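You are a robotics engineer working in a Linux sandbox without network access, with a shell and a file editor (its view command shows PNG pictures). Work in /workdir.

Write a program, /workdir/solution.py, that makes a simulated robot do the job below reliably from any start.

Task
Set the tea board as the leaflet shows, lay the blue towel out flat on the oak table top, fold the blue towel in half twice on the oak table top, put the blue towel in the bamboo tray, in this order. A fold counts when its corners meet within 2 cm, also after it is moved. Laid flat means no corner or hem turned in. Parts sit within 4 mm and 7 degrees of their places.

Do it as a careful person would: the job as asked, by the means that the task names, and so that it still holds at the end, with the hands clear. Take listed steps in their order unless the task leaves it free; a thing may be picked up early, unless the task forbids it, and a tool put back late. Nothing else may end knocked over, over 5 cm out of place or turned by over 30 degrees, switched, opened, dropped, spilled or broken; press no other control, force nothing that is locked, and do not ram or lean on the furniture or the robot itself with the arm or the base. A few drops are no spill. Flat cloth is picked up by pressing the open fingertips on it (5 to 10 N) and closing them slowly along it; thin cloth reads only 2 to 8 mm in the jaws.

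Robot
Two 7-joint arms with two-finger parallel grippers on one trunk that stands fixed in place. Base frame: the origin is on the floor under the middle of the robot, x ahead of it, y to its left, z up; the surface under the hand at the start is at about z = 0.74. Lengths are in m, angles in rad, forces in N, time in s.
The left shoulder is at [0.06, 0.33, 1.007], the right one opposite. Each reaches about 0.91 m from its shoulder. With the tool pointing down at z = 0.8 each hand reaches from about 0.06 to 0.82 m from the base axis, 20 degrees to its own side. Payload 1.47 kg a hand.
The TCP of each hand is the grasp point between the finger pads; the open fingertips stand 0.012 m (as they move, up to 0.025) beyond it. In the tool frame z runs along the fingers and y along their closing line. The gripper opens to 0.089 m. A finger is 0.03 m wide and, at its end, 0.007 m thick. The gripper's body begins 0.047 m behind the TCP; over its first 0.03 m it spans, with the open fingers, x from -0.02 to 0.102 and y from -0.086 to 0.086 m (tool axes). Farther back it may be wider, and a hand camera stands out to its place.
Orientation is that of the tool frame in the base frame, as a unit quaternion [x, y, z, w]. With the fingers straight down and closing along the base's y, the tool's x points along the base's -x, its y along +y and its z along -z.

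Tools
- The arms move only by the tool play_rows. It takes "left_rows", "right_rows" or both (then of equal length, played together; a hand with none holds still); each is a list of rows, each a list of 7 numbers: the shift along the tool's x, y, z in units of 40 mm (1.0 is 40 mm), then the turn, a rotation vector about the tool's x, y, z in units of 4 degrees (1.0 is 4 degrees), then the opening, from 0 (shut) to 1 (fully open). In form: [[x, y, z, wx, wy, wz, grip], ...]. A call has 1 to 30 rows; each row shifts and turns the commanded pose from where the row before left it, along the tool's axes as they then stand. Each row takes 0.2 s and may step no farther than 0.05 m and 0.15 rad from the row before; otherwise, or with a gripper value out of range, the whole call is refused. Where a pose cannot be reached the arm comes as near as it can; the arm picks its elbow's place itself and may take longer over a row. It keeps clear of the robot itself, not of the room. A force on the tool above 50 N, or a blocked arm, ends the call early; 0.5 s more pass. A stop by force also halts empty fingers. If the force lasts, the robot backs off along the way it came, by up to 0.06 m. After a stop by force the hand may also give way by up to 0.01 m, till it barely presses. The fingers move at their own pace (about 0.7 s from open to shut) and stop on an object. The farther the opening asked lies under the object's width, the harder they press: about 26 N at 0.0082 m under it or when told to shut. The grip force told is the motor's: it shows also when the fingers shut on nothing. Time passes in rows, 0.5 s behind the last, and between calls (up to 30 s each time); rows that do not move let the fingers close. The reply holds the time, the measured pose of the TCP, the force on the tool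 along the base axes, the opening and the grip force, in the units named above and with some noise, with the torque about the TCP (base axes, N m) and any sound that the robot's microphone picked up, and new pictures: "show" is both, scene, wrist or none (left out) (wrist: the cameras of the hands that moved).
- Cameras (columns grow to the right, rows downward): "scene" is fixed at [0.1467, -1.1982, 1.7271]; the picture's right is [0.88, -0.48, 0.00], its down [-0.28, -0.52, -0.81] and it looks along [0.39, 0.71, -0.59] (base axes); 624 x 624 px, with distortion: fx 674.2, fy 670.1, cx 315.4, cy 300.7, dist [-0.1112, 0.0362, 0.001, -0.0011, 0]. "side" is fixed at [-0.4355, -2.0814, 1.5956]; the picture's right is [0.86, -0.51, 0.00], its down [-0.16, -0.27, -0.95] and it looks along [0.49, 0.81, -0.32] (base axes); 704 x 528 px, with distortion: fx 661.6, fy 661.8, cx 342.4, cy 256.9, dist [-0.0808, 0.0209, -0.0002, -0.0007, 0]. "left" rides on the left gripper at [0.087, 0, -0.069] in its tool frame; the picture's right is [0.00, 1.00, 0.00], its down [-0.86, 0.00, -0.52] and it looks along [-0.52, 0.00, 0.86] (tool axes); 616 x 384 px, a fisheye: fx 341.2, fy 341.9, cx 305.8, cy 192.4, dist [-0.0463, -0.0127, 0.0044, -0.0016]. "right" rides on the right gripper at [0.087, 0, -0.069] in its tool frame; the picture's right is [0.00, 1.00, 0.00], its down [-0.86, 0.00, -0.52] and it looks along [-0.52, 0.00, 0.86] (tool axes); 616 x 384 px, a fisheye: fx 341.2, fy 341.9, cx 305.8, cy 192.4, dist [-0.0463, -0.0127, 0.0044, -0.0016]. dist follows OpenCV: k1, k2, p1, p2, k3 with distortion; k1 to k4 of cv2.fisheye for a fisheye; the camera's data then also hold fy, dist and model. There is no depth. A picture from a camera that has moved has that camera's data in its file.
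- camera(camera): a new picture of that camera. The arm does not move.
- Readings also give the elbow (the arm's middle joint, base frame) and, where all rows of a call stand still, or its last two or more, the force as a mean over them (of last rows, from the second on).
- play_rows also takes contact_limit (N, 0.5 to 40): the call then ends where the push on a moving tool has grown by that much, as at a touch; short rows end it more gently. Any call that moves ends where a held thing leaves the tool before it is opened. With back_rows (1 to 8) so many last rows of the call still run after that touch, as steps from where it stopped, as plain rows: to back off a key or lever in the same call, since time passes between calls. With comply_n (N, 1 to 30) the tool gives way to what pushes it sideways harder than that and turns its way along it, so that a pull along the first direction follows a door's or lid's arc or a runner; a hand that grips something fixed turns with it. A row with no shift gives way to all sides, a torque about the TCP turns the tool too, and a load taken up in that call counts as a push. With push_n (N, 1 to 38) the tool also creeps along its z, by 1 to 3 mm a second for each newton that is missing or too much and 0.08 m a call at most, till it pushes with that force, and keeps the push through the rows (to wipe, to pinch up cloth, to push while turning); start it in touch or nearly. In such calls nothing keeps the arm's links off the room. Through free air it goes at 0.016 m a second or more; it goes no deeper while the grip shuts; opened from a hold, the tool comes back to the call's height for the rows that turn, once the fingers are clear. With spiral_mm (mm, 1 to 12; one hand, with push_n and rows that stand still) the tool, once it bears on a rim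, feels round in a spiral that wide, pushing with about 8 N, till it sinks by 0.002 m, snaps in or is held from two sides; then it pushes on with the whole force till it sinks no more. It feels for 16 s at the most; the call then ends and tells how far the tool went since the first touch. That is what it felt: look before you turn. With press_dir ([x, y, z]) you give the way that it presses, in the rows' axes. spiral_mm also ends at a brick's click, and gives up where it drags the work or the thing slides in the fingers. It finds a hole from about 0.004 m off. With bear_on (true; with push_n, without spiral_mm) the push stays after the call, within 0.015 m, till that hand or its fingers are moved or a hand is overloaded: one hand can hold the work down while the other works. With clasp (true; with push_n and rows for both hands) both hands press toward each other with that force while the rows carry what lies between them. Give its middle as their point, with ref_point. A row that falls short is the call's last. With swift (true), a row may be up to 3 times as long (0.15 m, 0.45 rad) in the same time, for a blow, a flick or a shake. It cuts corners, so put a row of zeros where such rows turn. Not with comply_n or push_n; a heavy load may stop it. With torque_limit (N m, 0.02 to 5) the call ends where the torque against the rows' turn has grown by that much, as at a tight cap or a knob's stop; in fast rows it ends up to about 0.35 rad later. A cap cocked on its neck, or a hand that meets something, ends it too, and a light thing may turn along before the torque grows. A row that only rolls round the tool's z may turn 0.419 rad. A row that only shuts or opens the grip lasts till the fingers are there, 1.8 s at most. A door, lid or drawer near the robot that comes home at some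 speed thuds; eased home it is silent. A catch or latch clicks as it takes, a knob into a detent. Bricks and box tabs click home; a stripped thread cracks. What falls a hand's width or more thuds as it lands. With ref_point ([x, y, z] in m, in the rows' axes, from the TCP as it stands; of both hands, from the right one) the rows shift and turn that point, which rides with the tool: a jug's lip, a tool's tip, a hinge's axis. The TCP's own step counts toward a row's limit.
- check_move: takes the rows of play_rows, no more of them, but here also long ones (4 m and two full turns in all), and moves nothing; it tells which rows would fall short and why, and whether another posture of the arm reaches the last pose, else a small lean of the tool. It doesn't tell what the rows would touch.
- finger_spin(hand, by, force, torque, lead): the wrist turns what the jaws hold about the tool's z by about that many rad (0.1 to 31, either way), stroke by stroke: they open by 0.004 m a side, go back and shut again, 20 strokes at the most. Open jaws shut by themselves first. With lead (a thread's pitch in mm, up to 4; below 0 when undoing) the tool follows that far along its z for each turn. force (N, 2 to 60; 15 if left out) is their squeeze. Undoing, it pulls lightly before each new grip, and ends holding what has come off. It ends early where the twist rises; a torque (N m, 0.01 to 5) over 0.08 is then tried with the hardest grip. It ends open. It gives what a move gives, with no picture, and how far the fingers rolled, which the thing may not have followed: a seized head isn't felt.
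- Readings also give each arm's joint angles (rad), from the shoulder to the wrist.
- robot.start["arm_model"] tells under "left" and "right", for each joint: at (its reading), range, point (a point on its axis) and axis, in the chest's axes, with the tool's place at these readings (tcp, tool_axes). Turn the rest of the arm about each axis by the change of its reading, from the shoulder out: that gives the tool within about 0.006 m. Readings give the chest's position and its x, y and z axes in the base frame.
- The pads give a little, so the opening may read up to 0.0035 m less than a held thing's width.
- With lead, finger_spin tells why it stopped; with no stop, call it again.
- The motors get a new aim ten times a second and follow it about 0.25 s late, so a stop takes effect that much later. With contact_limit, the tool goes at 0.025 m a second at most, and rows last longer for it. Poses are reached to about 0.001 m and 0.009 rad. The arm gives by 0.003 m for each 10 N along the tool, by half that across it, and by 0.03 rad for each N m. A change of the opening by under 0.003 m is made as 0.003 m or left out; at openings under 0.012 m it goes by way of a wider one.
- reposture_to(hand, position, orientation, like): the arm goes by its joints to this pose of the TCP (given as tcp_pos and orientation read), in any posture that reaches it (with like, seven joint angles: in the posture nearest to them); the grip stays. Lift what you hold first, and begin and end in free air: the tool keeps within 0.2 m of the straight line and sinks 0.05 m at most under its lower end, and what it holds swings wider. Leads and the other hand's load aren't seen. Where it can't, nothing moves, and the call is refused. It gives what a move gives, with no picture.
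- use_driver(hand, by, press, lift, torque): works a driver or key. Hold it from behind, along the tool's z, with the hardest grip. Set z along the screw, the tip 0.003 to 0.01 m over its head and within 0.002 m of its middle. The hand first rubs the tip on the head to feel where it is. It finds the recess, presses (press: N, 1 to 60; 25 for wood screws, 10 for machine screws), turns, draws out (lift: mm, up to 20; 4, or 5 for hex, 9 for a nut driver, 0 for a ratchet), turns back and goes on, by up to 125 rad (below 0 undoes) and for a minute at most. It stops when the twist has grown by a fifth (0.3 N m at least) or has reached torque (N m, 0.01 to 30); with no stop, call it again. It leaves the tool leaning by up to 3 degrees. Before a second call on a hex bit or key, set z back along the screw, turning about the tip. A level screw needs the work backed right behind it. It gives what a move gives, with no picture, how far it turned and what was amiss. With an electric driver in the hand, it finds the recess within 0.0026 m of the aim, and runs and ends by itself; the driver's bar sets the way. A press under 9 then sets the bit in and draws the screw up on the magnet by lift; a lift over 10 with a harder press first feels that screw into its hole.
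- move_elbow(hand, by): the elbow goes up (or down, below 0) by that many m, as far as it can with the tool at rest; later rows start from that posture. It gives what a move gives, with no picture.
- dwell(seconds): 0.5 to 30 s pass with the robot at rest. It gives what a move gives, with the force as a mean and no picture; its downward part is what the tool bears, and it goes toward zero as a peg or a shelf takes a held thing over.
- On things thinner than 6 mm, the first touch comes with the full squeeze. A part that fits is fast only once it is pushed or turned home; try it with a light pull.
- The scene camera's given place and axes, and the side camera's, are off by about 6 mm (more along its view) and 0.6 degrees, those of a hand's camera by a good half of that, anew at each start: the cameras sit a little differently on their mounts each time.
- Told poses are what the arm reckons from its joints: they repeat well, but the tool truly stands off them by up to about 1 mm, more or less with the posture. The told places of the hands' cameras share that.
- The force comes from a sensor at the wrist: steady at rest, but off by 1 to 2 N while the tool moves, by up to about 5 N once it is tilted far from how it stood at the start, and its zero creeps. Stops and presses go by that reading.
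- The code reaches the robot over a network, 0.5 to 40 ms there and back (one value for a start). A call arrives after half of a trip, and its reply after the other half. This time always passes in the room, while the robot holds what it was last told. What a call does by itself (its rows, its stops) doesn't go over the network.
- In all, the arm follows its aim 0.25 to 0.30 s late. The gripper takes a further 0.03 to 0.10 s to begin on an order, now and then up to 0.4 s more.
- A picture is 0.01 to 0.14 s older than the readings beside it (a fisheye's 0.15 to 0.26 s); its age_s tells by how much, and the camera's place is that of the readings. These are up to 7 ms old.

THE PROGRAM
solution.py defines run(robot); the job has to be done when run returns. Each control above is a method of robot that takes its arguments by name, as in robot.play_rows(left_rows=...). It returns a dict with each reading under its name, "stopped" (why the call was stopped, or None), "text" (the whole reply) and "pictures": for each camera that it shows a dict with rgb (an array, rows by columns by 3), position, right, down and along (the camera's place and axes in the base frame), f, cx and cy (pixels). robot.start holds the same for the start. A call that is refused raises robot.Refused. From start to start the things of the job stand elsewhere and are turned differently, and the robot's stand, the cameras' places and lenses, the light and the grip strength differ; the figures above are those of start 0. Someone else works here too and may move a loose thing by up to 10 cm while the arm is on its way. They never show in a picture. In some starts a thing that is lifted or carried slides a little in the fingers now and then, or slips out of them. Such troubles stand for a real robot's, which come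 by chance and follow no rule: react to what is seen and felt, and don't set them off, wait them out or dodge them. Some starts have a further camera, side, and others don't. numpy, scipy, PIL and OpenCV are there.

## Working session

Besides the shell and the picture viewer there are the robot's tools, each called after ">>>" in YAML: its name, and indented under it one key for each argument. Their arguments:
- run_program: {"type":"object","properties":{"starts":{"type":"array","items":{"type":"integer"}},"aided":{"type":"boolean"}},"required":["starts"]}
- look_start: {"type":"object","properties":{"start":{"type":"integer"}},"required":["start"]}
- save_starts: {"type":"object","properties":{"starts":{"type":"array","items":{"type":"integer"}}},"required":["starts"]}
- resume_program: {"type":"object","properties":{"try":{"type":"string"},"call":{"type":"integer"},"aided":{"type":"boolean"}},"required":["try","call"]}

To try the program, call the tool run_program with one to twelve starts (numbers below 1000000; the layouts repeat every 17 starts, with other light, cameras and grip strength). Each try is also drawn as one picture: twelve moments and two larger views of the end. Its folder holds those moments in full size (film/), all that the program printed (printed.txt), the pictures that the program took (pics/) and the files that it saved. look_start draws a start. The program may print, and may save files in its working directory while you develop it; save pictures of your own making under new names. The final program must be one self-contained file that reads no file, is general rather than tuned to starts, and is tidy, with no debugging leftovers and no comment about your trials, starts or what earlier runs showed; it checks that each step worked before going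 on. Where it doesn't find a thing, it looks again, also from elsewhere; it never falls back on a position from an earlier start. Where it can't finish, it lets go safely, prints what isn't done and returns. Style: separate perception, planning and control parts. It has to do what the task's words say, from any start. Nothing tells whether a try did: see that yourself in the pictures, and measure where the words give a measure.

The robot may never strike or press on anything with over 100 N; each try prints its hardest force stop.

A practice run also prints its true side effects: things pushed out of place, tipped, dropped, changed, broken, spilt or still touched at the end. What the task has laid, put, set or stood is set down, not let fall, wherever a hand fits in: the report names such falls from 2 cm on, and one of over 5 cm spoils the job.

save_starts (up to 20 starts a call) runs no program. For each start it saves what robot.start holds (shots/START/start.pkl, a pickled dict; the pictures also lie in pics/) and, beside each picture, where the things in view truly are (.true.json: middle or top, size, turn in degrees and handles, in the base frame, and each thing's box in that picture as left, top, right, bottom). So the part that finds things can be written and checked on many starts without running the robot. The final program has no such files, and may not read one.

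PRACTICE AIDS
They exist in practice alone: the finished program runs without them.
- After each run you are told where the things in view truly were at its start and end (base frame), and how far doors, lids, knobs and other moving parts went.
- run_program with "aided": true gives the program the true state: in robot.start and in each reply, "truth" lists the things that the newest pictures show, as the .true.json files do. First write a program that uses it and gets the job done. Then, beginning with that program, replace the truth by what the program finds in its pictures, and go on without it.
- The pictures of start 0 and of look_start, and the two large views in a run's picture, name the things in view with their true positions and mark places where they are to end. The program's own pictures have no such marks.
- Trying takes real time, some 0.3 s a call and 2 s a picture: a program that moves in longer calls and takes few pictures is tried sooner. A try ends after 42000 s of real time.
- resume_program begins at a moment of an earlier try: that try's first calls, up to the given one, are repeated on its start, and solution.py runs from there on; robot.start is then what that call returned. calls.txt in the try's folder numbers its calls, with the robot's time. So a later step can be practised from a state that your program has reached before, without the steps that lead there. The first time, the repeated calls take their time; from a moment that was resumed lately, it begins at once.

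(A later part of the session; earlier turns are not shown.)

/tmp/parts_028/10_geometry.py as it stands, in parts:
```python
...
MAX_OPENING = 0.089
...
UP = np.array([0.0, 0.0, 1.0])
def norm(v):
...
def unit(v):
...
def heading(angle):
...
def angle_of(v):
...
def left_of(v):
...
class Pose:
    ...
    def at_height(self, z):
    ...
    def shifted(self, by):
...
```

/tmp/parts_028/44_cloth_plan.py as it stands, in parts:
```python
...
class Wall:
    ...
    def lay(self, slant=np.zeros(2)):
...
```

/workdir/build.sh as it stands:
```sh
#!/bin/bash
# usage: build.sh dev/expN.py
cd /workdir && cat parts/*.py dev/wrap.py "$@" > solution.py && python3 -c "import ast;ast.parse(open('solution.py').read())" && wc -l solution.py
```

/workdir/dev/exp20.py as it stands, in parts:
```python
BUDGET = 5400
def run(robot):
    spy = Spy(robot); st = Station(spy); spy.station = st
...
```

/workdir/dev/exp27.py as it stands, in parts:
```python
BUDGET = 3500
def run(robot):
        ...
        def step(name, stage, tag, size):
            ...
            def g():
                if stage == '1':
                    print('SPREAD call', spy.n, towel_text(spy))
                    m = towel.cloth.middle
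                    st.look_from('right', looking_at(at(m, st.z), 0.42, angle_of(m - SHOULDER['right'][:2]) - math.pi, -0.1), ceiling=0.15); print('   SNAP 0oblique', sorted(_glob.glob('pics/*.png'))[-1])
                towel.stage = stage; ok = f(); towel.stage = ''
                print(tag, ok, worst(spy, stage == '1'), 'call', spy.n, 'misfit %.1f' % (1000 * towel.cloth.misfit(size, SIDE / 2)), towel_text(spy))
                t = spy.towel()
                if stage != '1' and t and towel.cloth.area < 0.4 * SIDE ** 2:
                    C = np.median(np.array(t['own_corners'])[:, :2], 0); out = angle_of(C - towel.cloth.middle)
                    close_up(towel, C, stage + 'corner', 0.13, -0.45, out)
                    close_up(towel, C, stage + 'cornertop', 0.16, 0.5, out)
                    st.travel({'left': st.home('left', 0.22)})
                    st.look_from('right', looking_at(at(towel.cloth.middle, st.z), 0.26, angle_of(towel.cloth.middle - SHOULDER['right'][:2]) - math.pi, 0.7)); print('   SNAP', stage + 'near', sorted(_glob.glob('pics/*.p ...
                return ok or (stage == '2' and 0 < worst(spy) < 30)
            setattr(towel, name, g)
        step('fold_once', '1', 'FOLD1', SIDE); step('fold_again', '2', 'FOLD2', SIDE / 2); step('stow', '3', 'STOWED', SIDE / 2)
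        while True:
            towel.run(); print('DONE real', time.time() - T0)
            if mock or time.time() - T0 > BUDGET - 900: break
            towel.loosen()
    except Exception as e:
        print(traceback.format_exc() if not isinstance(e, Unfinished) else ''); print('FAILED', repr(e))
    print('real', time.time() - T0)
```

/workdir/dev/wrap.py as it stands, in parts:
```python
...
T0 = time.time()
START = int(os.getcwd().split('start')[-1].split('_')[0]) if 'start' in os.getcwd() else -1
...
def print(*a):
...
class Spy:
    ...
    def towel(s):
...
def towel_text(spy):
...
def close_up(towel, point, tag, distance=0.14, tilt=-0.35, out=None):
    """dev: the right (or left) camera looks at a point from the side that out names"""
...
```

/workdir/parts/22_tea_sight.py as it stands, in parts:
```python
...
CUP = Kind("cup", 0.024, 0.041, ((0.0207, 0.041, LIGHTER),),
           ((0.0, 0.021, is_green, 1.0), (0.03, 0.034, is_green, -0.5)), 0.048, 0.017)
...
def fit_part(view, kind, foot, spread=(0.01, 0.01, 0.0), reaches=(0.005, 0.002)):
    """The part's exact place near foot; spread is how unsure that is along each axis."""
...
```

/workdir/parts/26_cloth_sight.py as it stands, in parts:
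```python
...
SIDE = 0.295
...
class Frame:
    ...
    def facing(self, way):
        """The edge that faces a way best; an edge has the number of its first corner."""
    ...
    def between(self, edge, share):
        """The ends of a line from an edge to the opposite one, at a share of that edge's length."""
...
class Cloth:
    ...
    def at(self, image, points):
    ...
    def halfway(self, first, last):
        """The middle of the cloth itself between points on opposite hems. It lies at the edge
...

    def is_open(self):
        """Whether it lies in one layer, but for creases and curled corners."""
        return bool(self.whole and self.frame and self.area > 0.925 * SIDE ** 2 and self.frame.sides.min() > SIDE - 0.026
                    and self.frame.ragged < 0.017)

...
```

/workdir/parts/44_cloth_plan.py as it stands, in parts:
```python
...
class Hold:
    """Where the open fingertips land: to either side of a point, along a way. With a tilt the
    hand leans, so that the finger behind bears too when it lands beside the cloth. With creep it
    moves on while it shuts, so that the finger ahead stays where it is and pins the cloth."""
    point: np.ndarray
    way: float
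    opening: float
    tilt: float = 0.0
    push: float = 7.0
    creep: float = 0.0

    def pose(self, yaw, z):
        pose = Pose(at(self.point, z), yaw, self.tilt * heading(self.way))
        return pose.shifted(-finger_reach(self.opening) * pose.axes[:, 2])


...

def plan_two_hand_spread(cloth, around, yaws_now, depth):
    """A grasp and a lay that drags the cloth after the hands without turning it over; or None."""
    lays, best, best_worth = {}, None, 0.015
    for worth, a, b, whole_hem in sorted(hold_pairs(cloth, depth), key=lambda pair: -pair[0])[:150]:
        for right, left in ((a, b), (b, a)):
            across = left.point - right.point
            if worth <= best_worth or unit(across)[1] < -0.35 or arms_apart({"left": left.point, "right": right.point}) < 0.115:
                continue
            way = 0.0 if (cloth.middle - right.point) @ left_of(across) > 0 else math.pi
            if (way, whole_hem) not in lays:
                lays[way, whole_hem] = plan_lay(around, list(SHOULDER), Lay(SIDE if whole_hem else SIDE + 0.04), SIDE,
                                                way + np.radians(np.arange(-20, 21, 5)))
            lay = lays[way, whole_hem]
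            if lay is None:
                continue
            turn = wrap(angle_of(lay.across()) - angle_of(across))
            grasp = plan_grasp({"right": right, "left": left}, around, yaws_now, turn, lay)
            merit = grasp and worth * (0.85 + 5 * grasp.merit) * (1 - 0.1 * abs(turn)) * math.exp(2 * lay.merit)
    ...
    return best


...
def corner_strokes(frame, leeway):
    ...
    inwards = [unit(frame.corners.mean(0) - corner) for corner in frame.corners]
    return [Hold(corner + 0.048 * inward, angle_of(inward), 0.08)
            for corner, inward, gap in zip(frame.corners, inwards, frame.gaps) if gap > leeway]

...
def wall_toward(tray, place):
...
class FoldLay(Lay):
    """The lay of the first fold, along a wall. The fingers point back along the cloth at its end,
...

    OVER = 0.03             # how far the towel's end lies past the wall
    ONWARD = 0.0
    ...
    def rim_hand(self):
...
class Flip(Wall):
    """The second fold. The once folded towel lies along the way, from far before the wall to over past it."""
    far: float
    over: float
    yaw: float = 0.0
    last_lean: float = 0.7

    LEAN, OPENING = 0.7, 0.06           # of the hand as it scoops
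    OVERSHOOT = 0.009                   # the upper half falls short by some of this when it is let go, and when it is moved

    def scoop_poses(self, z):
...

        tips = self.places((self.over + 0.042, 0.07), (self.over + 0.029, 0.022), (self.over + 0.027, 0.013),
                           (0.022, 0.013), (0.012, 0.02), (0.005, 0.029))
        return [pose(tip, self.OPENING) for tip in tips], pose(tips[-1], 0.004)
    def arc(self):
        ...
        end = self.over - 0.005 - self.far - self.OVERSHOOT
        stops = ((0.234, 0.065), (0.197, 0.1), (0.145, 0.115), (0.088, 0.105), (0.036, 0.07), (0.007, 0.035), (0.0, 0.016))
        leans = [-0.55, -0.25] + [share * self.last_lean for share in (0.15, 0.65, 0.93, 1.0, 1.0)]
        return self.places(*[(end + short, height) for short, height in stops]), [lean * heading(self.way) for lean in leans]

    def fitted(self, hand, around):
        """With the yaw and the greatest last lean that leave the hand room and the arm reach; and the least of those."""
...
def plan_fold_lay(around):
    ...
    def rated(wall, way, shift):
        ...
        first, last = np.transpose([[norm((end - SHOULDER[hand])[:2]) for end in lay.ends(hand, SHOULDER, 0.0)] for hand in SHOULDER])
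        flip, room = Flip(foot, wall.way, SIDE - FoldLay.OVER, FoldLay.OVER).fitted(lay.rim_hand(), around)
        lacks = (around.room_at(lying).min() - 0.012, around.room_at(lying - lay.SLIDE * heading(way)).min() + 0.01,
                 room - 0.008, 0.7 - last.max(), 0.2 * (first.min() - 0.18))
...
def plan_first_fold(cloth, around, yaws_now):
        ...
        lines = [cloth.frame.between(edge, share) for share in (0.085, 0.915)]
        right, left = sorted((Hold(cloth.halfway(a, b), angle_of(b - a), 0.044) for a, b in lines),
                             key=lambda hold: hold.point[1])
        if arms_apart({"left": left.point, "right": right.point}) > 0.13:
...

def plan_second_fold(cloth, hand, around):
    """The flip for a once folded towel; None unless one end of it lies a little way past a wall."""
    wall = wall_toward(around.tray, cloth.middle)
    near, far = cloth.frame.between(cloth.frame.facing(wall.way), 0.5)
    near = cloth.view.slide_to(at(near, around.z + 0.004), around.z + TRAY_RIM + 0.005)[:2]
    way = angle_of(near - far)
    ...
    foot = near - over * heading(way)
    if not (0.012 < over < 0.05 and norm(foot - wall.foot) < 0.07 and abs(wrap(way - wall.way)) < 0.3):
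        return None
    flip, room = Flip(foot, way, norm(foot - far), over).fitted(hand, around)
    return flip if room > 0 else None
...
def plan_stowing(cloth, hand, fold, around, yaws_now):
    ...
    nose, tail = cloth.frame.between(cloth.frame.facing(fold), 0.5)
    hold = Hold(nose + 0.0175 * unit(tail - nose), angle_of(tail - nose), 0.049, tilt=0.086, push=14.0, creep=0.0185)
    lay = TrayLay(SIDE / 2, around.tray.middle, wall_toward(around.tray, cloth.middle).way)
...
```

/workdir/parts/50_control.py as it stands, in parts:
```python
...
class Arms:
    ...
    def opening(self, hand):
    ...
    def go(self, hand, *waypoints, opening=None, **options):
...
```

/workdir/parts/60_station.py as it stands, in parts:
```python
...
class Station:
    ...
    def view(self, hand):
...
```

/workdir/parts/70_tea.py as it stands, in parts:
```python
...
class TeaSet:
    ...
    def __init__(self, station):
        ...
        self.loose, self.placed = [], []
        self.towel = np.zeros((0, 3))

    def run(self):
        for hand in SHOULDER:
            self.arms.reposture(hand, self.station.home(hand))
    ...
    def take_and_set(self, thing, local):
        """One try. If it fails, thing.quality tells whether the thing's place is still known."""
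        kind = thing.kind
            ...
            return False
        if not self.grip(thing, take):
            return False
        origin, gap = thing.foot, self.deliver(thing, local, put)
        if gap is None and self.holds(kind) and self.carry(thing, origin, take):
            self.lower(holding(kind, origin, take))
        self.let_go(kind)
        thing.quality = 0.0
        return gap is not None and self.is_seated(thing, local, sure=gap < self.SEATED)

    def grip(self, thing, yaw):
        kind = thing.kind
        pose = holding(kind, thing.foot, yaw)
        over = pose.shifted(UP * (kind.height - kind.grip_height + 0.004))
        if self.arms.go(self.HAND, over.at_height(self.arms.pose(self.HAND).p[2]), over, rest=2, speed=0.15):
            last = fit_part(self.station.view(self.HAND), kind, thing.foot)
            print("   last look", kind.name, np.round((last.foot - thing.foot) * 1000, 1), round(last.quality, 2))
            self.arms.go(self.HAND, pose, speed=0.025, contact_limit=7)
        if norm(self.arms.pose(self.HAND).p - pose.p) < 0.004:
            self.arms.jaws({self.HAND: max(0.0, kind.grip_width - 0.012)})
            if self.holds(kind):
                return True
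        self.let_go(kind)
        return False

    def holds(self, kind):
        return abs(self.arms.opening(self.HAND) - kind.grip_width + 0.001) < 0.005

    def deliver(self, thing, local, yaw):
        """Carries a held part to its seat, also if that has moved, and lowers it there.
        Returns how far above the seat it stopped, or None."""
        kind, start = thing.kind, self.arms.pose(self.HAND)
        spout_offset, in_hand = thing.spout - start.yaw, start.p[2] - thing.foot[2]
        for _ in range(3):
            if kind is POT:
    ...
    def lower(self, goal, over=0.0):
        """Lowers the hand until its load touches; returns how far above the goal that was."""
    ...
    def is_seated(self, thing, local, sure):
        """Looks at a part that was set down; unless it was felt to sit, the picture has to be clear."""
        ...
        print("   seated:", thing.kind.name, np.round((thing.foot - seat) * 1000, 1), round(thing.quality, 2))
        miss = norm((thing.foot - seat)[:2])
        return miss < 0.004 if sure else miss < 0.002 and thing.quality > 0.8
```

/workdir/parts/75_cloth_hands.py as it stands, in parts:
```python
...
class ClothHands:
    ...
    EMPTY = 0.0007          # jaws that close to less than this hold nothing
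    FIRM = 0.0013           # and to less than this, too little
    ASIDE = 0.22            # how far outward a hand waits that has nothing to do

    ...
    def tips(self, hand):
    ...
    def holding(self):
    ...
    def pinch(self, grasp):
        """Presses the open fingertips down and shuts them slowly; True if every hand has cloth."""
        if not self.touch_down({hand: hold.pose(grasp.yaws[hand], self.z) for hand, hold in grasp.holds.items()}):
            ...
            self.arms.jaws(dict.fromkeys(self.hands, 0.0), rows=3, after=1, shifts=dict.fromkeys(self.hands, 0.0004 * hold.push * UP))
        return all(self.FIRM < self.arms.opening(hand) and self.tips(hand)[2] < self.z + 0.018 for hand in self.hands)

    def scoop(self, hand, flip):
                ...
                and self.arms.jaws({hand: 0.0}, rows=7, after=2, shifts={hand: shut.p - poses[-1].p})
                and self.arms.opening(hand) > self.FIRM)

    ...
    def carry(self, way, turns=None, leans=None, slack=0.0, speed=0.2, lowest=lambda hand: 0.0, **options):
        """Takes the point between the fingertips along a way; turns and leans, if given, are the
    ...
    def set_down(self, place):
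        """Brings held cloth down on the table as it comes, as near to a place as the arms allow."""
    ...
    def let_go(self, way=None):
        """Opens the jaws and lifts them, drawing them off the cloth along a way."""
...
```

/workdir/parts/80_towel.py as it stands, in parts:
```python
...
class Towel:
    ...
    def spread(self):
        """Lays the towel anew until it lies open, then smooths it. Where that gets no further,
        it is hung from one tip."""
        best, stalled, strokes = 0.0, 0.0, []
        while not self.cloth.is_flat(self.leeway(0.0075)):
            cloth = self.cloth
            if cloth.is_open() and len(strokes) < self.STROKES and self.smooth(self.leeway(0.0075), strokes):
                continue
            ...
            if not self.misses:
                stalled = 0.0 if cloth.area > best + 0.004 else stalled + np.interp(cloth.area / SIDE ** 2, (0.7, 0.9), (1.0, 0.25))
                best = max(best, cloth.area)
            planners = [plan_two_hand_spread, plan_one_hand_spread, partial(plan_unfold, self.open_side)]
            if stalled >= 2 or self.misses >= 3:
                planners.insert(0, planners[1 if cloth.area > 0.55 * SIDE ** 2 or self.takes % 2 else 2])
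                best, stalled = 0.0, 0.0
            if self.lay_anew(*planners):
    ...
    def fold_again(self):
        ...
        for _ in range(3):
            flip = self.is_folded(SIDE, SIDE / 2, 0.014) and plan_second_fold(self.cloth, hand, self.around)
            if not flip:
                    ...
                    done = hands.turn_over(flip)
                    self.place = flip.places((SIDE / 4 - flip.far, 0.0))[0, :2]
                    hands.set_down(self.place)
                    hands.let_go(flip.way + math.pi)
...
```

View /tmp/a.png

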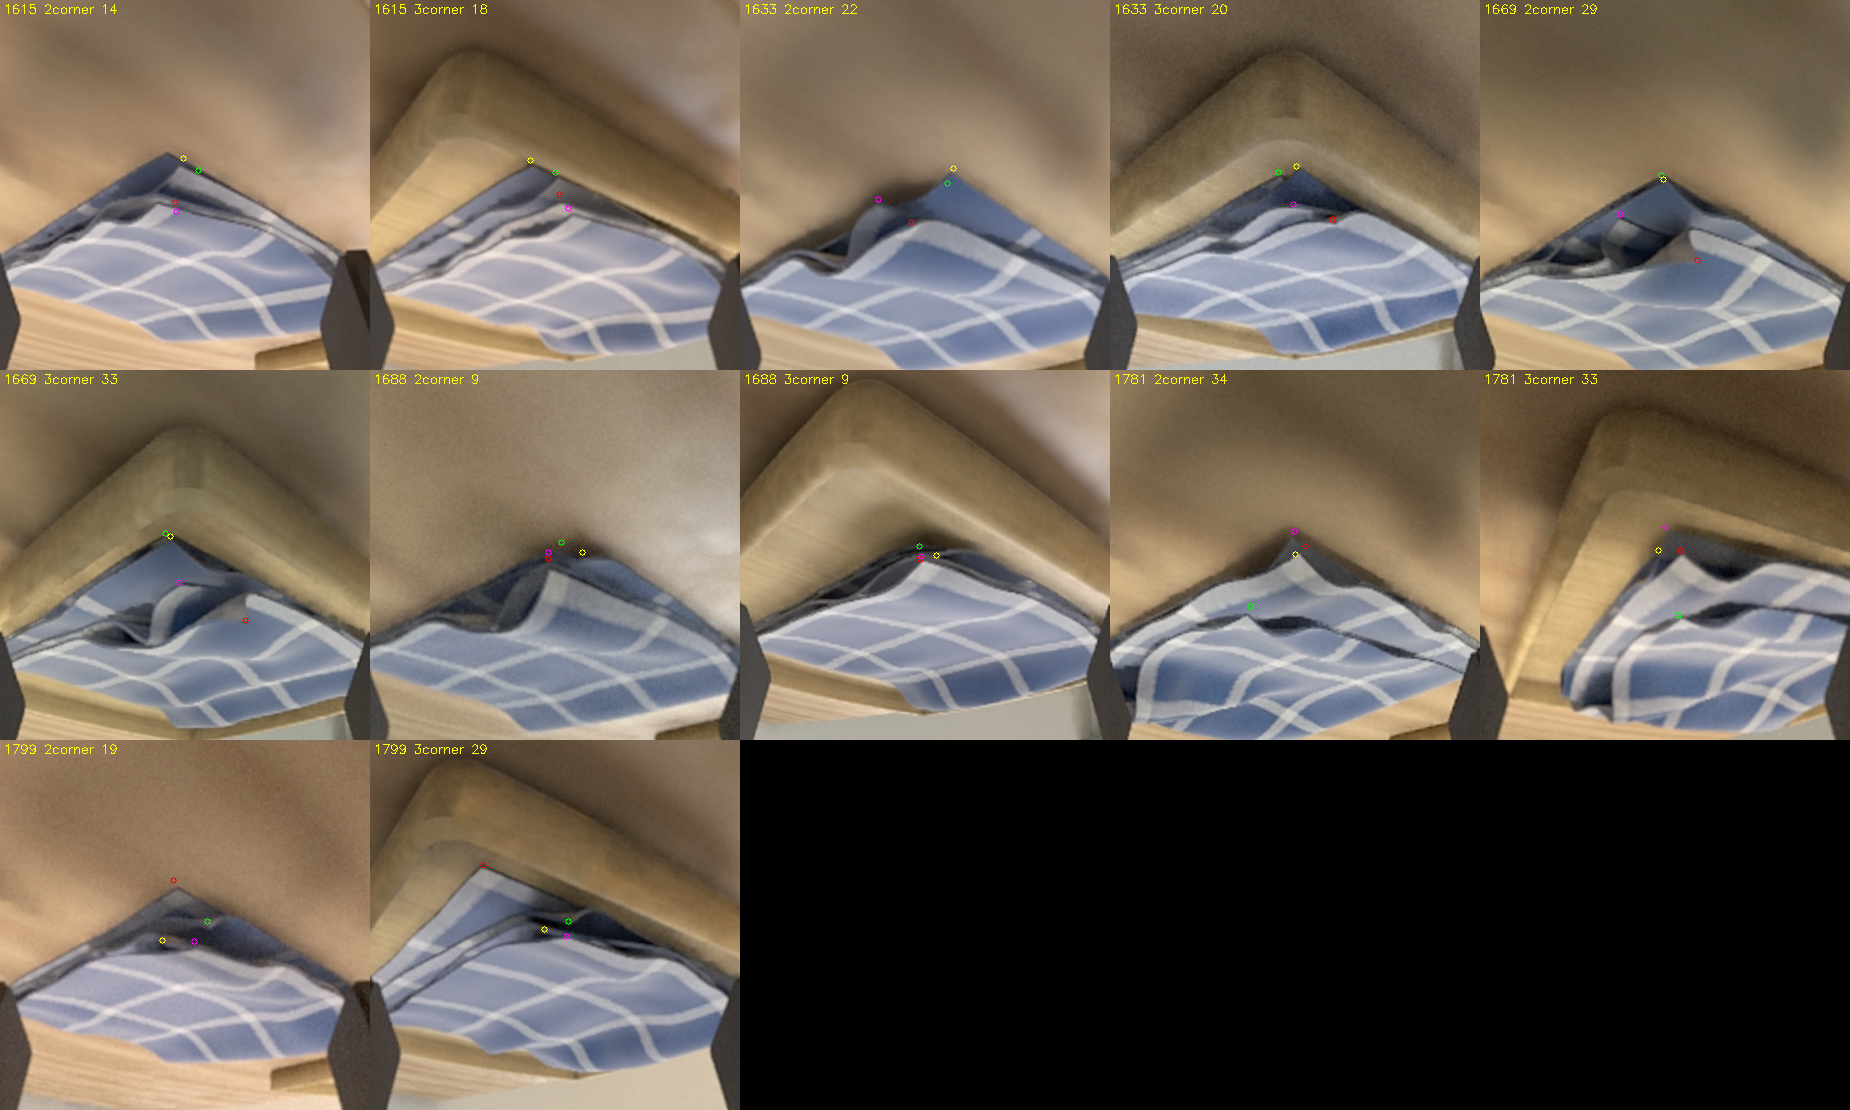

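```bash
cd /workdir && python3 - <<'EOF'
import re
def sub(path, a, b):
    s = open(path).read()
    assert s.count(a) == 1, (path, a, s.count(a))
    open(path, 'w').write(s.replace(a, b))
T = 'parts/70_tea.py'
sub(T, '''        if not self.grip(thing, take):
            return False
        origin, gap = thing.foot, self.deliver(thing, local, put)
        if gap is None and self.holds(kind) and self.carry(thing, origin, take):
            self.lower(holding(kind, origin, take))
        self.let_go(kind)
        thing.quality = 0.0
        return gap is not None and self.is_seated(thing, local, sure=gap < self.SEATED)

    def grip(self, thing, yaw):
        kind = thing.kind
        pose = holding(kind, thing.foot, yaw)
        over = pose.shifted(UP * (kind.height - kind.grip_height + 0.004))
        if self.arms.go(self.HAND, over.at_height(self.arms.pose(self.HAND).p[2]), over, rest=2, speed=0.15):
            last = fit_part(self.station.view(self.HAND), kind, thing.foot)
            print("   last look", kind.name, np.round((last.foot - thing.foot) * 1000, 1), round(last.quality, 2))
            self.arms.go(self.HAND, pose, speed=0.025, contact_limit=7)
''', '''        if not self.grip(thing, take):
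            return False
        origin, gap = thing.foot, self.deliver(thing, local, put)
        if gap is not None:
            self.let_go(kind)
            if self.is_seated(thing, local, sure=gap < self.SEATED):
                return True
            if not (thing.quality > 0 and self.grip(thing, self.arms.pose(self.HAND).yaw)):
                return False
        if self.holds(kind) and self.carry(thing, origin, take):
            self.lower(holding(kind, origin, take))
        self.let_go(kind)
        thing.quality = 0.0
        return False

    def has_gone(self, thing):
        """A last look from just over a part. What it doubts twice at the same place is there after all."""
        last = fit_part(self.station.view(self.HAND), thing.kind, thing.foot)
        print("   last look", thing.kind.name, np.round((last.foot - thing.foot) * 1000, 1), round(last.quality, 2))
        if (last.quality > 0.3 and norm(last.foot - thing.foot) < 0.003) or norm(thing.foot - self.doubted) < 0.003:
            return False
        self.doubted = thing.foot
        return True

    def grip(self, thing, yaw):
        kind = thing.kind
        pose = holding(kind, thing.foot, yaw)
        over = pose.shifted(UP * (kind.height - kind.grip_height + 0.004))
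        if self.arms.go(self.HAND, over.at_height(self.arms.pose(self.HAND).p[2]), over, rest=2, speed=0.15):
            if self.has_gone(thing):
                return False
            self.arms.go(self.HAND, pose, speed=0.025, contact_limit=7)
''')
sub(T, '''        self.towel = np.zeros((0, 3))

    def run''', '''        self.towel = np.zeros((0, 3))
        self.doubted = np.zeros(3)

    def run''')
sub(T, '''        """One try. If it fails, thing.quality tells whether the thing's place is still known."""''',
 '''        """One try; a part that doesn't sit is taken back to where it stood.
        If the try fails, thing.quality tells whether the thing's place is still known."""''')
sub(T, '''        miss = norm((thing.foot - seat)[:2])
        return miss < 0.004 if sure else miss < 0.002 and thing.quality > 0.8''',
'''        miss, upright = norm((thing.foot - seat)[:2]), thing.kind is not CUP or thing.quality > 0.6
        return miss < 0.004 and upright if sure else miss < 0.002 and thing.quality > 0.8''')

P = 'parts/44_cloth_plan.py'
sub(P, '''    moves on while it shuts, so that the finger ahead stays where it is and pins the cloth."""''',
 '''    moves on while it shuts, so that the finger ahead stays where it is and pins the cloth.
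    thickness is the least and the most that the jaws read when they have what is meant."""''')
sub(P, '''    creep: float = 0.0

''', '''    creep: float = 0.0
    thickness: tuple = (0.0013, MAX_OPENING)

''')
sub(P, '''Hold(cloth.halfway(a, b), angle_of(b - a), 0.044) for a, b in lines),
                             key=''', '''Hold(cloth.halfway(a, b), angle_of(b - a), 0.044, thickness=(0.0013, 0.0085))
                              for a, b in lines), key=''')
sub(P, '''0.049, tilt=0.086, push=14.0, creep=0.0185)''', '''0.049,
                tilt=0.086, push=14.0, creep=0.0185, thickness=(0.0045, 0.02))''')
sub(P, "    OVER = 0.03             #", "    OVER = 0.024            #")
sub(P, '''(self.over + 0.027, 0.013),
                           (0.022, 0.013), (0.012, 0.02), (0.005, 0.029))''', '''(self.over + 0.027, 0.0105),
                           (0.021, 0.0105), (0.012, 0.019), (0.005, 0.029))''')
sub(P, "    OVERSHOOT = 0.009 ", "    OVERSHOOT = 0.009 ")
sub(P, '''        stops = ((0.234, 0.065), (0.197, 0.1), (0.145, 0.115), (0.088, 0.105), (0.036, 0.07), (0.007, 0.035), (0.0, 0.016))
        leans = [-0.55, -0.25] + [share * self.last_lean for share in (0.15, 0.65, 0.93, 1.0, 1.0)]
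        return self.places(*[(end + short, height) for short, height in stops]), [lean * heading(self.way) for lean in leans]
''', '''        stops = ((0.234, 0.065), (0.197, 0.1), (0.145, 0.115), (0.088, 0.105), (0.036, 0.07), (0.007, 0.04), (0.0, 0.025))
        leans = [-0.55, -0.25] + [share * self.last_lean for share in (0.15, 0.65, 0.93, 1.0, 1.0)]
        places = self.places(*[(end + short, height) for short, height in stops])
        return places + at(np.outer((0, 0, 0, 0.5, 1, 1, 0), self.sway), 0.0), [lean * heading(self.way) for lean in leans]
''')
sub(P, '''    over: float
    yaw: float = 0.0
''', '''    over: float
    sway: tuple = (0.0, 0.0)
    yaw: float = 0.0
''')
sub(P, '''    OVERSHOOT = 0.009 ''', '''    INSET, SWAY = 0.048, 0.0            # of the hand from the open edge
    OVERSHOOT = 0.009 ''')
sub(P, '''        flip, room = Flip(foot, wall.way, SIDE - FoldLay.OVER, FoldLay.OVER).fitted(lay.rim_hand(), around)
''', '''        flip, room = Flip(foot - (SIDE / 4 - Flip.INSET) * heading(way), wall.way,
                          SIDE - FoldLay.OVER, FoldLay.OVER).fitted(lay.rim_hand(), around)
''')
sub(P, '''def plan_second_fold(cloth, hand, around):
    """The flip for a once folded towel; None unless one end of it lies a little way past a wall."""
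    wall = wall_toward(around.tray, cloth.middle)
    near, far = cloth.frame.between(cloth.frame.facing(wall.way), 0.5)
''', '''def plan_second_fold(cloth, hand, open_side, around):
    """The flip for a once folded towel; None unless one end of it lies a little way past a wall.
    The hand takes that end near the open side, where the layers would droop apart."""
    wall = wall_toward(around.tray, cloth.middle)
    share = 0.5 + math.copysign(0.5 - 2 * Flip.INSET / SIDE, math.sin(open_side - wall.way))
    near, far = cloth.frame.between(cloth.frame.facing(wall.way), share)
''')
sub(P, "    if not (0.012 < over < 0.05", "    if not (0.009 < over < 0.05")
sub(P, "Flip(foot, way, norm(foot - far), over).fitted", "Flip(foot, way, norm(foot - far), over, Flip.SWAY * heading(open_side)).fitted")
sub(P, '''def plan_two_hand_spread(cloth, around, yaws_now, depth):
    """A grasp and a lay that drags the cloth after the hands without turning it over; or None."""''',
'''def plan_two_hand_spread(cloth, around, yaws_now, depth, turn_over=False):
    """A grasp and a lay that drags the cloth after the hands, with the same face up unless it is to turn over; or None."""''')
sub(P, "way = 0.0 if (cloth.middle - right.point) @ left_of(across) > 0 else math.pi", "way = 0.0 if ((cloth.middle - right.point) @ left_of(across) > 0) != turn_over else math.pi")
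sub(P, "Hold(corner + 0.048 * inward, angle_of(inward), 0.08)", "Hold(corner + max(0.048, 2 * gap + 0.004) * inward, angle_of(inward), 0.08)")

S = 'parts/26_cloth_sight.py'
sub(S, "    def is_open(self):", "    def is_open(self, ragged=0.017):")
sub(S, "self.frame.ragged < 0.017)", "self.frame.ragged < ragged)")

H = 'parts/75_cloth_hands.py'
sub(H, '''    FIRM = 0.0013           # and to less than this, too little
''', '''    TWO_LAYERS = 0.0022
''')
sub(H, '''        return all(self.FIRM < self.arms.opening(hand) and self.tips(hand)[2] < self.z + 0.018 for hand in self.hands)''',
'''        least, most = hold.thickness
        return all(least < self.arms.opening(hand) < most and self.tips(hand)[2] < self.z + 0.018 for hand in self.hands)''')
sub(H, "and self.arms.opening(hand) > self.FIRM)", "and self.arms.opening(hand) > self.TWO_LAYERS)")
sub(H, "True if every hand has cloth.", "True if every hand has what it should.")

W = 'parts/80_towel.py'
sub(W, '''        """Lays the towel anew until it lies open, then smooths it. Where that gets no further,
        it is hung from one tip."""
        best, stalled, strokes = 0.0, 0.0, []''', '''        """Lays the towel anew until it lies open, then smooths it. Where that gets no further,
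        it is turned over, which shows what is tucked under, or hung from one tip."""
        best, stalled, strokes = 0.0, 0, []''')
sub(W, "if cloth.is_open() and len(strokes)", "if cloth.is_open(0.026) and len(strokes)")
sub(W, '''                stalled = 0.0 if cloth.area > best + 0.004 else stalled + np.interp(cloth.area / SIDE ** 2, (0.7, 0.9), (1.0, 0.25))
''', '''                stalled = 0 if cloth.area > best + 0.004 else stalled + 1
''')
sub(W, '''            planners = [plan_two_hand_spread, plan_one_hand_spread, partial(plan_unfold, self.open_side)]
            if stalled >= 2 or self.misses >= 3:''', '''            planners = [partial(plan_two_hand_spread, turn_over=stalled == 3), plan_one_hand_spread,
                        partial(plan_unfold, self.open_side)]
            if stalled >= np.interp(cloth.area / SIDE ** 2, (0.7, 0.9), (2, 6)) or self.misses >= 3:''')
sub(W, "best, stalled = 0.0, 0.0", "best, stalled = 0.0, 0")
sub(W, "plan_second_fold(self.cloth, hand, self.around)", "plan_second_fold(self.cloth, hand, self.open_side, self.around)")
sub(W, "self.place = flip.places((SIDE / 4 - flip.far, 0.0))[0, :2]\n                    hands.set_down(self.place)",
       "hands.set_down(flip.places((SIDE / 4 - flip.far, 0.0))[0, :2])\n                    self.place = self.cloth.middle - SIDE / 4 * heading(flip.way)")
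EOF
grep -n "FIRM" parts/*.py; sed -n '/def fold_again/,/def come_to/p' parts/80_towel.py; cat dev/mock.py | head -70
```

```text
    def fold_again(self):
        hands, hand = self.hands, self.folder
        for _ in range(3):
            flip = self.is_folded(SIDE, SIDE / 2, 0.014) and plan_second_fold(self.cloth, hand, self.open_side, self.around)
            if not flip:
                return False
            if self.come_to_scoop(hand, flip):
                if hands.scoop(hand, flip):
                    done = hands.turn_over(flip)
                    hands.set_down(flip.places((SIDE / 4 - flip.far, 0.0))[0, :2])
                    self.place = self.cloth.middle - SIDE / 4 * heading(flip.way)
                    hands.let_go(flip.way + math.pi)
                    self.fold, self.open_side = flip.way, angle_of(-heading(flip.way) - heading(self.fold))
                    self.look(0.006)
                    return done and self.is_folded(SIDE / 2, SIDE / 2, 0.011)
                hands.let_go(flip.way)
            self.look(0.002)
        return False

    def come_to_scoop(self, hand, flip):
"""Kinematic stand-in for the robot with a drawn table; catches Python errors. usage: mock.py START [state]"""
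import sys, os, pickle, json, shutil, numpy as np, cv2
from scipy.spatial.transform import Rotation
S = int(sys.argv[1]); d = f'/tmp/mock_start{S}'; shutil.rmtree(d, ignore_errors=True); os.makedirs(d + '/pics'); os.chdir(d)
G = {}; exec(compile(open('/workdir/solution.py').read(), 'solution.py', 'exec'), G)
sys.path.insert(0, '/workdir/dev')
import glob
truth = []
for f in glob.glob(f'/workdir/shots/{S}/pics/*.true.json'):
    for t in json.load(open(f))['things']:
        if not any(o['name'] == t['name'] and o.get('centre') == t.get('centre') for o in truth): truth.append(t)
tw = [t for t in truth if t['name'] == 'blue towel'][0]; cx, cy, _ = [t for t in truth if t['name'] == 'oak table top'][0]['top']
SHAPES = [[(0, .18), (-.1, -.05), (0, -.18), (.03, 0)], [(0, .18), (-.1, -.05), (0, -.18), (.1, -.05)], [(-.146, .146), (-.146, -.146), (.146, -.146), (.146, .146)]]
LAYS = []
_lay = G['ClothHands'].lay_down
def lay_down(self, lay, speed):
    assert len(LAYS) < 8
    LAYS.append(lay); return _lay(self, lay, speed)
G['ClothHands'].lay_down = lay_down
class R:
    class Refused(Exception): pass
    def __init__(s):
        s.start = pickle.load(open(f'/workdir/shots/{S}/start.pkl', 'rb')); s.start['truth'] = truth; s.r = dict(s.start); s.n = 0; s.stage = -1; s.shut = False; s.next()
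        s.r['stopped'] = None; s.r['text'] = ''
    def next(s):
        s.stage += 1 + (s.stage == 4); m = np.array([cx - .15, cy + .09])
        sq = np.array(SHAPES[2])
        if os.environ.get("STAGE") and s.stage == 0: s.stage = int(os.environ["STAGE"])
        if s.stage == 0: s.poly = m + np.array([(0, .12), (-.08, 0.04), (-.06, -.03), (0, -.08), (.06, -.03), (.08, .04)]); C = [m, m, m, s.poly[0]]
        elif s.stage == 1: s.poly = m + np.array([(0.0, .18), (-.1, -.08), (0, -.18), (.1, -.08)]) @ np.array([[.8, -.6], [.6, .8]]); C = [m, s.poly[2], m, s.poly[0]]
        elif s.stage == 2: s.poly = m + sq * [0.7, 1]; C = [s.poly[0], s.poly[1], m, m]
        elif s.stage == 3: s.poly = (LAYS[-1].middle + G['turned'](sq, LAYS[-1].way)) if LAYS else m + sq; C = s.poly
        elif s.stage == 4: s.poly = LAYS[-1].middle + G['turned'](sq * [.5, 1], LAYS[-1].way); C = s.poly[[0, 1, 1, 0]]
        elif s.stage == 6: s.poly = LAYS[-1].middle + G['turned'](sq * .5 + [0, -.074], LAYS[-1].way); C = s.poly[[1] * 4]
        else: s.poly = np.array([cx - .185, cy + .35]) + sq * .5; C = s.poly[[1] * 4]
        tw['own_corners'] = [[*p, 0.741] for p in np.array(C).tolist()]; tw['lies_open'] = 1.0 if s.stage == 3 else 0.5
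    def play_rows(s, left_rows=None, right_rows=None, **k):
        s.r = dict(s.r)
        assert not (left_rows and right_rows) or len(left_rows) == len(right_rows)
        was = s.shut
        for h, rows in (('left', left_rows), ('right', right_rows)):
            if not rows: continue
            assert 1 <= len(rows) <= 30
            p = np.array(s.r[h + '_tcp_pos']); M = Rotation.from_quat(s.r[h + '_orientation'])
            for r in rows:
                assert np.linalg.norm(r[:3]) * .04 <= .0501 and np.radians(np.linalg.norm(r[3:6]) * 4) <= .1501 and 0 <= r[6] <= 1, r
                p = p + M.apply(np.array(r[:3]) * .04); M = M * Rotation.from_rotvec(np.radians(np.array(r[3:6]) * 4))
                assert p[2] > 0.75, p
            s.r[h + '_tcp_pos'] = np.round(p, 4).tolist(); s.r[h + '_orientation'] = M.as_quat().tolist(); s.r[h + '_opening'] = max(0.002, rows[-1][6] * .089); s.r[h + '_elbow'] = (G['SHOULDER'][h] + [0, 0, .3]).tolist()
            s.shut = rows[-1][6] == 0 and (s.shut or ('push_n' in k and rows[0][6] > 0) or (s.stage >= 4 and rows[0][6] > 0.3))
            st = G['arm_stretch'](h, G['Pose'].from_axes(p, M.as_matrix(), 0))
            if st > 0.64: print('STRETCH', h, p, st)
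        if was and not s.shut and (LAYS or s.stage != 3): s.next()
        s.r['time'] += 0.5 + 0.2 * len(left_rows or right_rows)
        return s.r
    def reposture_to(s, hand, position, orientation, like=None):
        s.r = dict(s.r); s.r[hand + '_tcp_pos'] = position; s.r[hand + '_orientation'] = orientation; return s.r
    def move_elbow(s, **k): return s.r
    def dwell(s, **k): return s.r
    def check_move(s, **k): return {'text': 'every row is in reach'}
    def camera(s, camera):
        pic = dict(s.start['pictures'][camera]); pic['rgb'] = np.full((384, 616, 3), (180, 140, 90), np.uint8)
        v = G['View'](pic, G['Pose'].from_axes(s.r[camera + '_tcp_pos'], Rotation.from_quat(s.r[camera + '_orientation']).as_matrix(), 0), 0.089, np.zeros(6))
        pts = np.vstack([np.linspace(a, b, 20) for a, b in zip(s.poly, np.roll(s.poly, -1, 0))])
        cv2.fillPoly(pic['rgb'], [np.round(v.project(G['at'](pts, .742))).astype(np.int32)], (50, 75, 130))
        s.n += 1; cv2.imwrite('pics/%03d_%s.png' % (s.n, camera), pic['rgb'][..., ::-1])
        return {'pictures': {camera: pic}, 'truth': truth}
def mock_tea(tea):
    b = [t for t in truth if t['name'] == 'tea board'][0]
    tea.board = B = G['Board'](G['at'](b['centre'][:2], 0.74), np.radians(b['yaw']))
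```

```bash
cd /workdir && sed -i 's/    OVERSHOOT = 0.009 /    OVERSHOOT = 0.011 /' parts/44_cloth_plan.py && python3 - <<'EOF'
s = open('dev/exp27.py').read()
s = s.replace('BUDGET = 3500', 'BUDGET = 5400\nVARIANTS = [(0.048, 0.0), (0.036, 0.0), (0.058, 0.012)]')
s = s.replace('''                    print('SPREAD call', spy.n, towel_text(spy))
''', '''                    S['k'] = S.get('k', START) + 1; Flip.INSET, Flip.SWAY = VARIANTS[S['k'] % 3]
                    print('SPREAD call', spy.n, towel_text(spy)); print('VARIANT', S['k'] % 3)
''')
s = s.replace('''                    close_up(towel, C, stage + 'cornertop', 0.16, 0.5, out)
''', '''                    close_up(towel, C, stage + 'cornerA', 0.13, -0.5, out + 0.6)
                    close_up(towel, C, stage + 'cornerB', 0.13, -0.5, out - 0.6)
                    close_up(towel, C, stage + 'cornertop', 0.16, 0.5, out)
''')
s = s.replace('''                return ok or (stage == '2\'''', '''                if stage == '1' and t and ok:
                    C = np.array(t['own_corners'])[:, :2]; C = C[np.argsort(-np.linalg.norm(C - towel.tray.middle, axis=1))[:2]].mean(0)
                    e = towel.cloth.frame.corners; i = np.argmin(np.linalg.norm(e - C, axis=1))
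                    close_up(towel, C, '1corner', 0.13, -0.5, angle_of(unit(e[i] - e[i - 1]) + unit(e[i] - e[(i + 1) % 4])))
                return ok or (stage == '2\'''')
s = s.replace("if mock or time.time() - T0 > BUDGET - 900: break", "if mock or time.time() - T0 > BUDGET - 1200: break")
open('dev/exp28.py', 'w').write(s)
EOF
./build.sh dev/exp28.py && for s in 3 7 13; do STAGE=3 python3 dev/mock.py $s > /tmp/mock.out 2>&1; tail -3 /tmp/mock.out | cut -c1-200; grep -E "^(FOLD|STOW|DONE|FAIL|VARI|Trace)|come_to|no close" /tmp/mock_start$s/log.txt | cut -c1-200; done
```

```text
2573 solution.py
FAILED AssertionError()
real 24.844900369644165

VARIANT 1
FOLD1 True 0.0 call 23 misfit 4.0 open 0.50 top 0.795  d01 292 d12 0 d23 292 d30 0 d02 292 d13 292 [[0.302, 0.38, 0.741], [0.302, 0.088, 0.741], [0.302, 0.088, 0.741], [0.302, 0.38, 0.741]]
    come_to_scoop False Flip(foot=array([0.337 , 0.3575]), way=1.5705505603852812, far=0.26900603472274903, over=np.float64(0.010169983967363842), sway=array([-0.,  0.]), yaw=np.float64(3.141346887180
    come_to_scoop True Flip(foot=array([0.3363, 0.3575]), way=1.578423980747967, far=0.2690573234405096, over=np.float64(0.010123676994674884), sway=array([-0.,  0.]), yaw=np.float64(3.149220307542863
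FOLD2 False 0.0 call 40 misfit 2.2 open 0.50 top 0.795  d01 0 d12 0 d23 0 d30 0 d02 0 d13 0 [[0.302, 0.087, 0.741], [0.302, 0.087, 0.741], [0.302, 0.087, 0.741], [0.302, 0.087, 0.741]]
Traceback (most recent call last):
FAILED AssertionError()
FAILED AssertionError()
real 23.878515243530273

VARIANT 2
FOLD1 True 0.0 call 23 misfit 3.6 open 0.50 top 0.798  d01 292 d12 0 d23 292 d30 0 d02 292 d13 292 [[0.332, 0.28, 0.741], [0.332, -0.012, 0.741], [0.332, -0.012, 0.741], [0.332, 0.28, 0.741]]
    come_to_scoop True Flip(foot=array([0.387 , 0.2575]), way=1.5779391793442539, far=0.2697789440445391, over=np.float64(0.010520529411870616), sway=array([-0.012,  0.   ]), yaw=np.float64(3.14873550
FOLD2 False 0.0 call 37 misfit 1.9 open 0.50 top 0.798  d01 0 d12 0 d23 0 d30 0 d02 0 d13 0 [[0.332, -0.013, 0.741], [0.332, -0.013, 0.741], [0.332, -0.013, 0.741], [0.332, -0.013, 0.741]]
Traceback (most recent call last):
FAILED AssertionError()
FAILED AssertionError()
real 31.327049732208252

VARIANT 2
FOLD1 True 0.0 call 25 misfit 4.0 open 0.50 top 0.798  d01 292 d12 0 d23 292 d30 0 d02 292 d13 292 [[0.432, 0.23, 0.741], [0.432, -0.062, 0.741], [0.432, -0.062, 0.741], [0.432, 0.23, 0.741]]
    come_to_scoop True Flip(foot=array([0.4862, 0.2075]), way=1.5811261341946883, far=0.2690143960338248, over=np.float64(0.011120822581240978), sway=array([-0.012,  0.   ]), yaw=np.float64(3.15192246
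FOLD2 False 0.0 call 38 misfit 2.4 open 0.50 top 0.798  d01 0 d12 0 d23 0 d30 0 d02 0 d13 0 [[0.432, -0.063, 0.741], [0.432, -0.063, 0.741], [0.432, -0.063, 0.741], [0.432, -0.063, 0.741]]
Traceback (most recent call last):
FAILED AssertionError()
```

```bash
cd /workdir && sed -i 's/max(0.002, rows\[-1\]\[6\] \* .089)/max(0.005, rows[-1][6] * .089)/' dev/mock.py && for s in 3 7; do STAGE=3 python3 dev/mock.py $s > /tmp/mock.out 2>&1; tail -3 /tmp/mock.out | cut -c1-200; grep -E "^(FOLD|STOW|DONE|FAIL|VARI|Trace)|no close" /tmp/mock_start$s/log.txt | cut -c1-100; done; grep -h come_to runs/038_*/log.txt | sed 's/.*far=/far=/' | cut -c1-70; python3 -c "
print([(s, s%17) for s in (1836,1855,1874,1893,1912,1931,1950,1969,1988,1990,2009,2028)])"
```

```text
DONE real 5.77063250541687
real 5.770666837692261

VARIANT 1
FOLD1 True 0.0 call 23 misfit 4.0 open 0.50 top 0.795  d01 292 d12 0 d23 292 d30 0 d02 292 d13 292 [
FOLD2 True 0.0 call 42 misfit 3.8 open 0.50 top 0.795  d01 0 d12 0 d23 0 d30 0 d02 0 d13 0 [[0.302, 
STOWED True 0.0 call 69 misfit 5.0 open 0.50 top 0.795  d01 0 d12 0 d23 0 d30 0 d02 0 d13 0 [[0.257,
   no close-up 3cornertop
DONE real 5.77063250541687
DONE real 4.246983766555786
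real 4.247008800506592

VARIANT 2
FOLD1 True 0.0 call 23 misfit 3.6 open 0.50 top 0.798  d01 292 d12 0 d23 292 d30 0 d02 292 d13 292 [
FOLD2 True 0.0 call 39 misfit 3.9 open 0.50 top 0.798  d01 0 d12 0 d23 0 d30 0 d02 0 d13 0 [[0.332, 
STOWED True 0.0 call 63 misfit 5.2 open 0.50 top 0.798  d01 0 d12 0 d23 0 d30 0 d02 0 d13 0 [[0.307,
DONE real 4.246983766555786
far=0.26448680416276693, over=np.float64(0.023781509175733795), yaw=np
far=0.26479406452706156, over=np.float64(0.02290535177815927), yaw=np.
far=0.2738847426398014, over=np.float64(0.016577086245368536), yaw=np.
far=0.26285276156918075, over=np.float64(0.02420742776969344), yaw=np.
far=0.26440954786234067, over=np.float64(0.022365738278280978), yaw=np
far=0.2597011541286592, over=np.float64(0.016884650078822713), yaw=np.
far=0.25928627851021707, over=np.float64(0.017525800615725354), yaw=np
far=0.2596646250065358, over=np.float64(0.017183105298524973), yaw=np.
far=0.2599040745767589, over=np.float64(0.022238327032902707), yaw=np.
far=0.2572551225904586, over=np.float64(0.02847129151151607), yaw=np.f
far=0.26315457404677917, over=np.float64(0.021775958845971548), yaw=np
[(1836, 0), (1855, 2), (1874, 4), (1893, 6), (1912, 8), (1931, 10), (1950, 12), (1969, 14), (1988, 16), (1990, 1), (2009, 3), (2028, 5)]
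```

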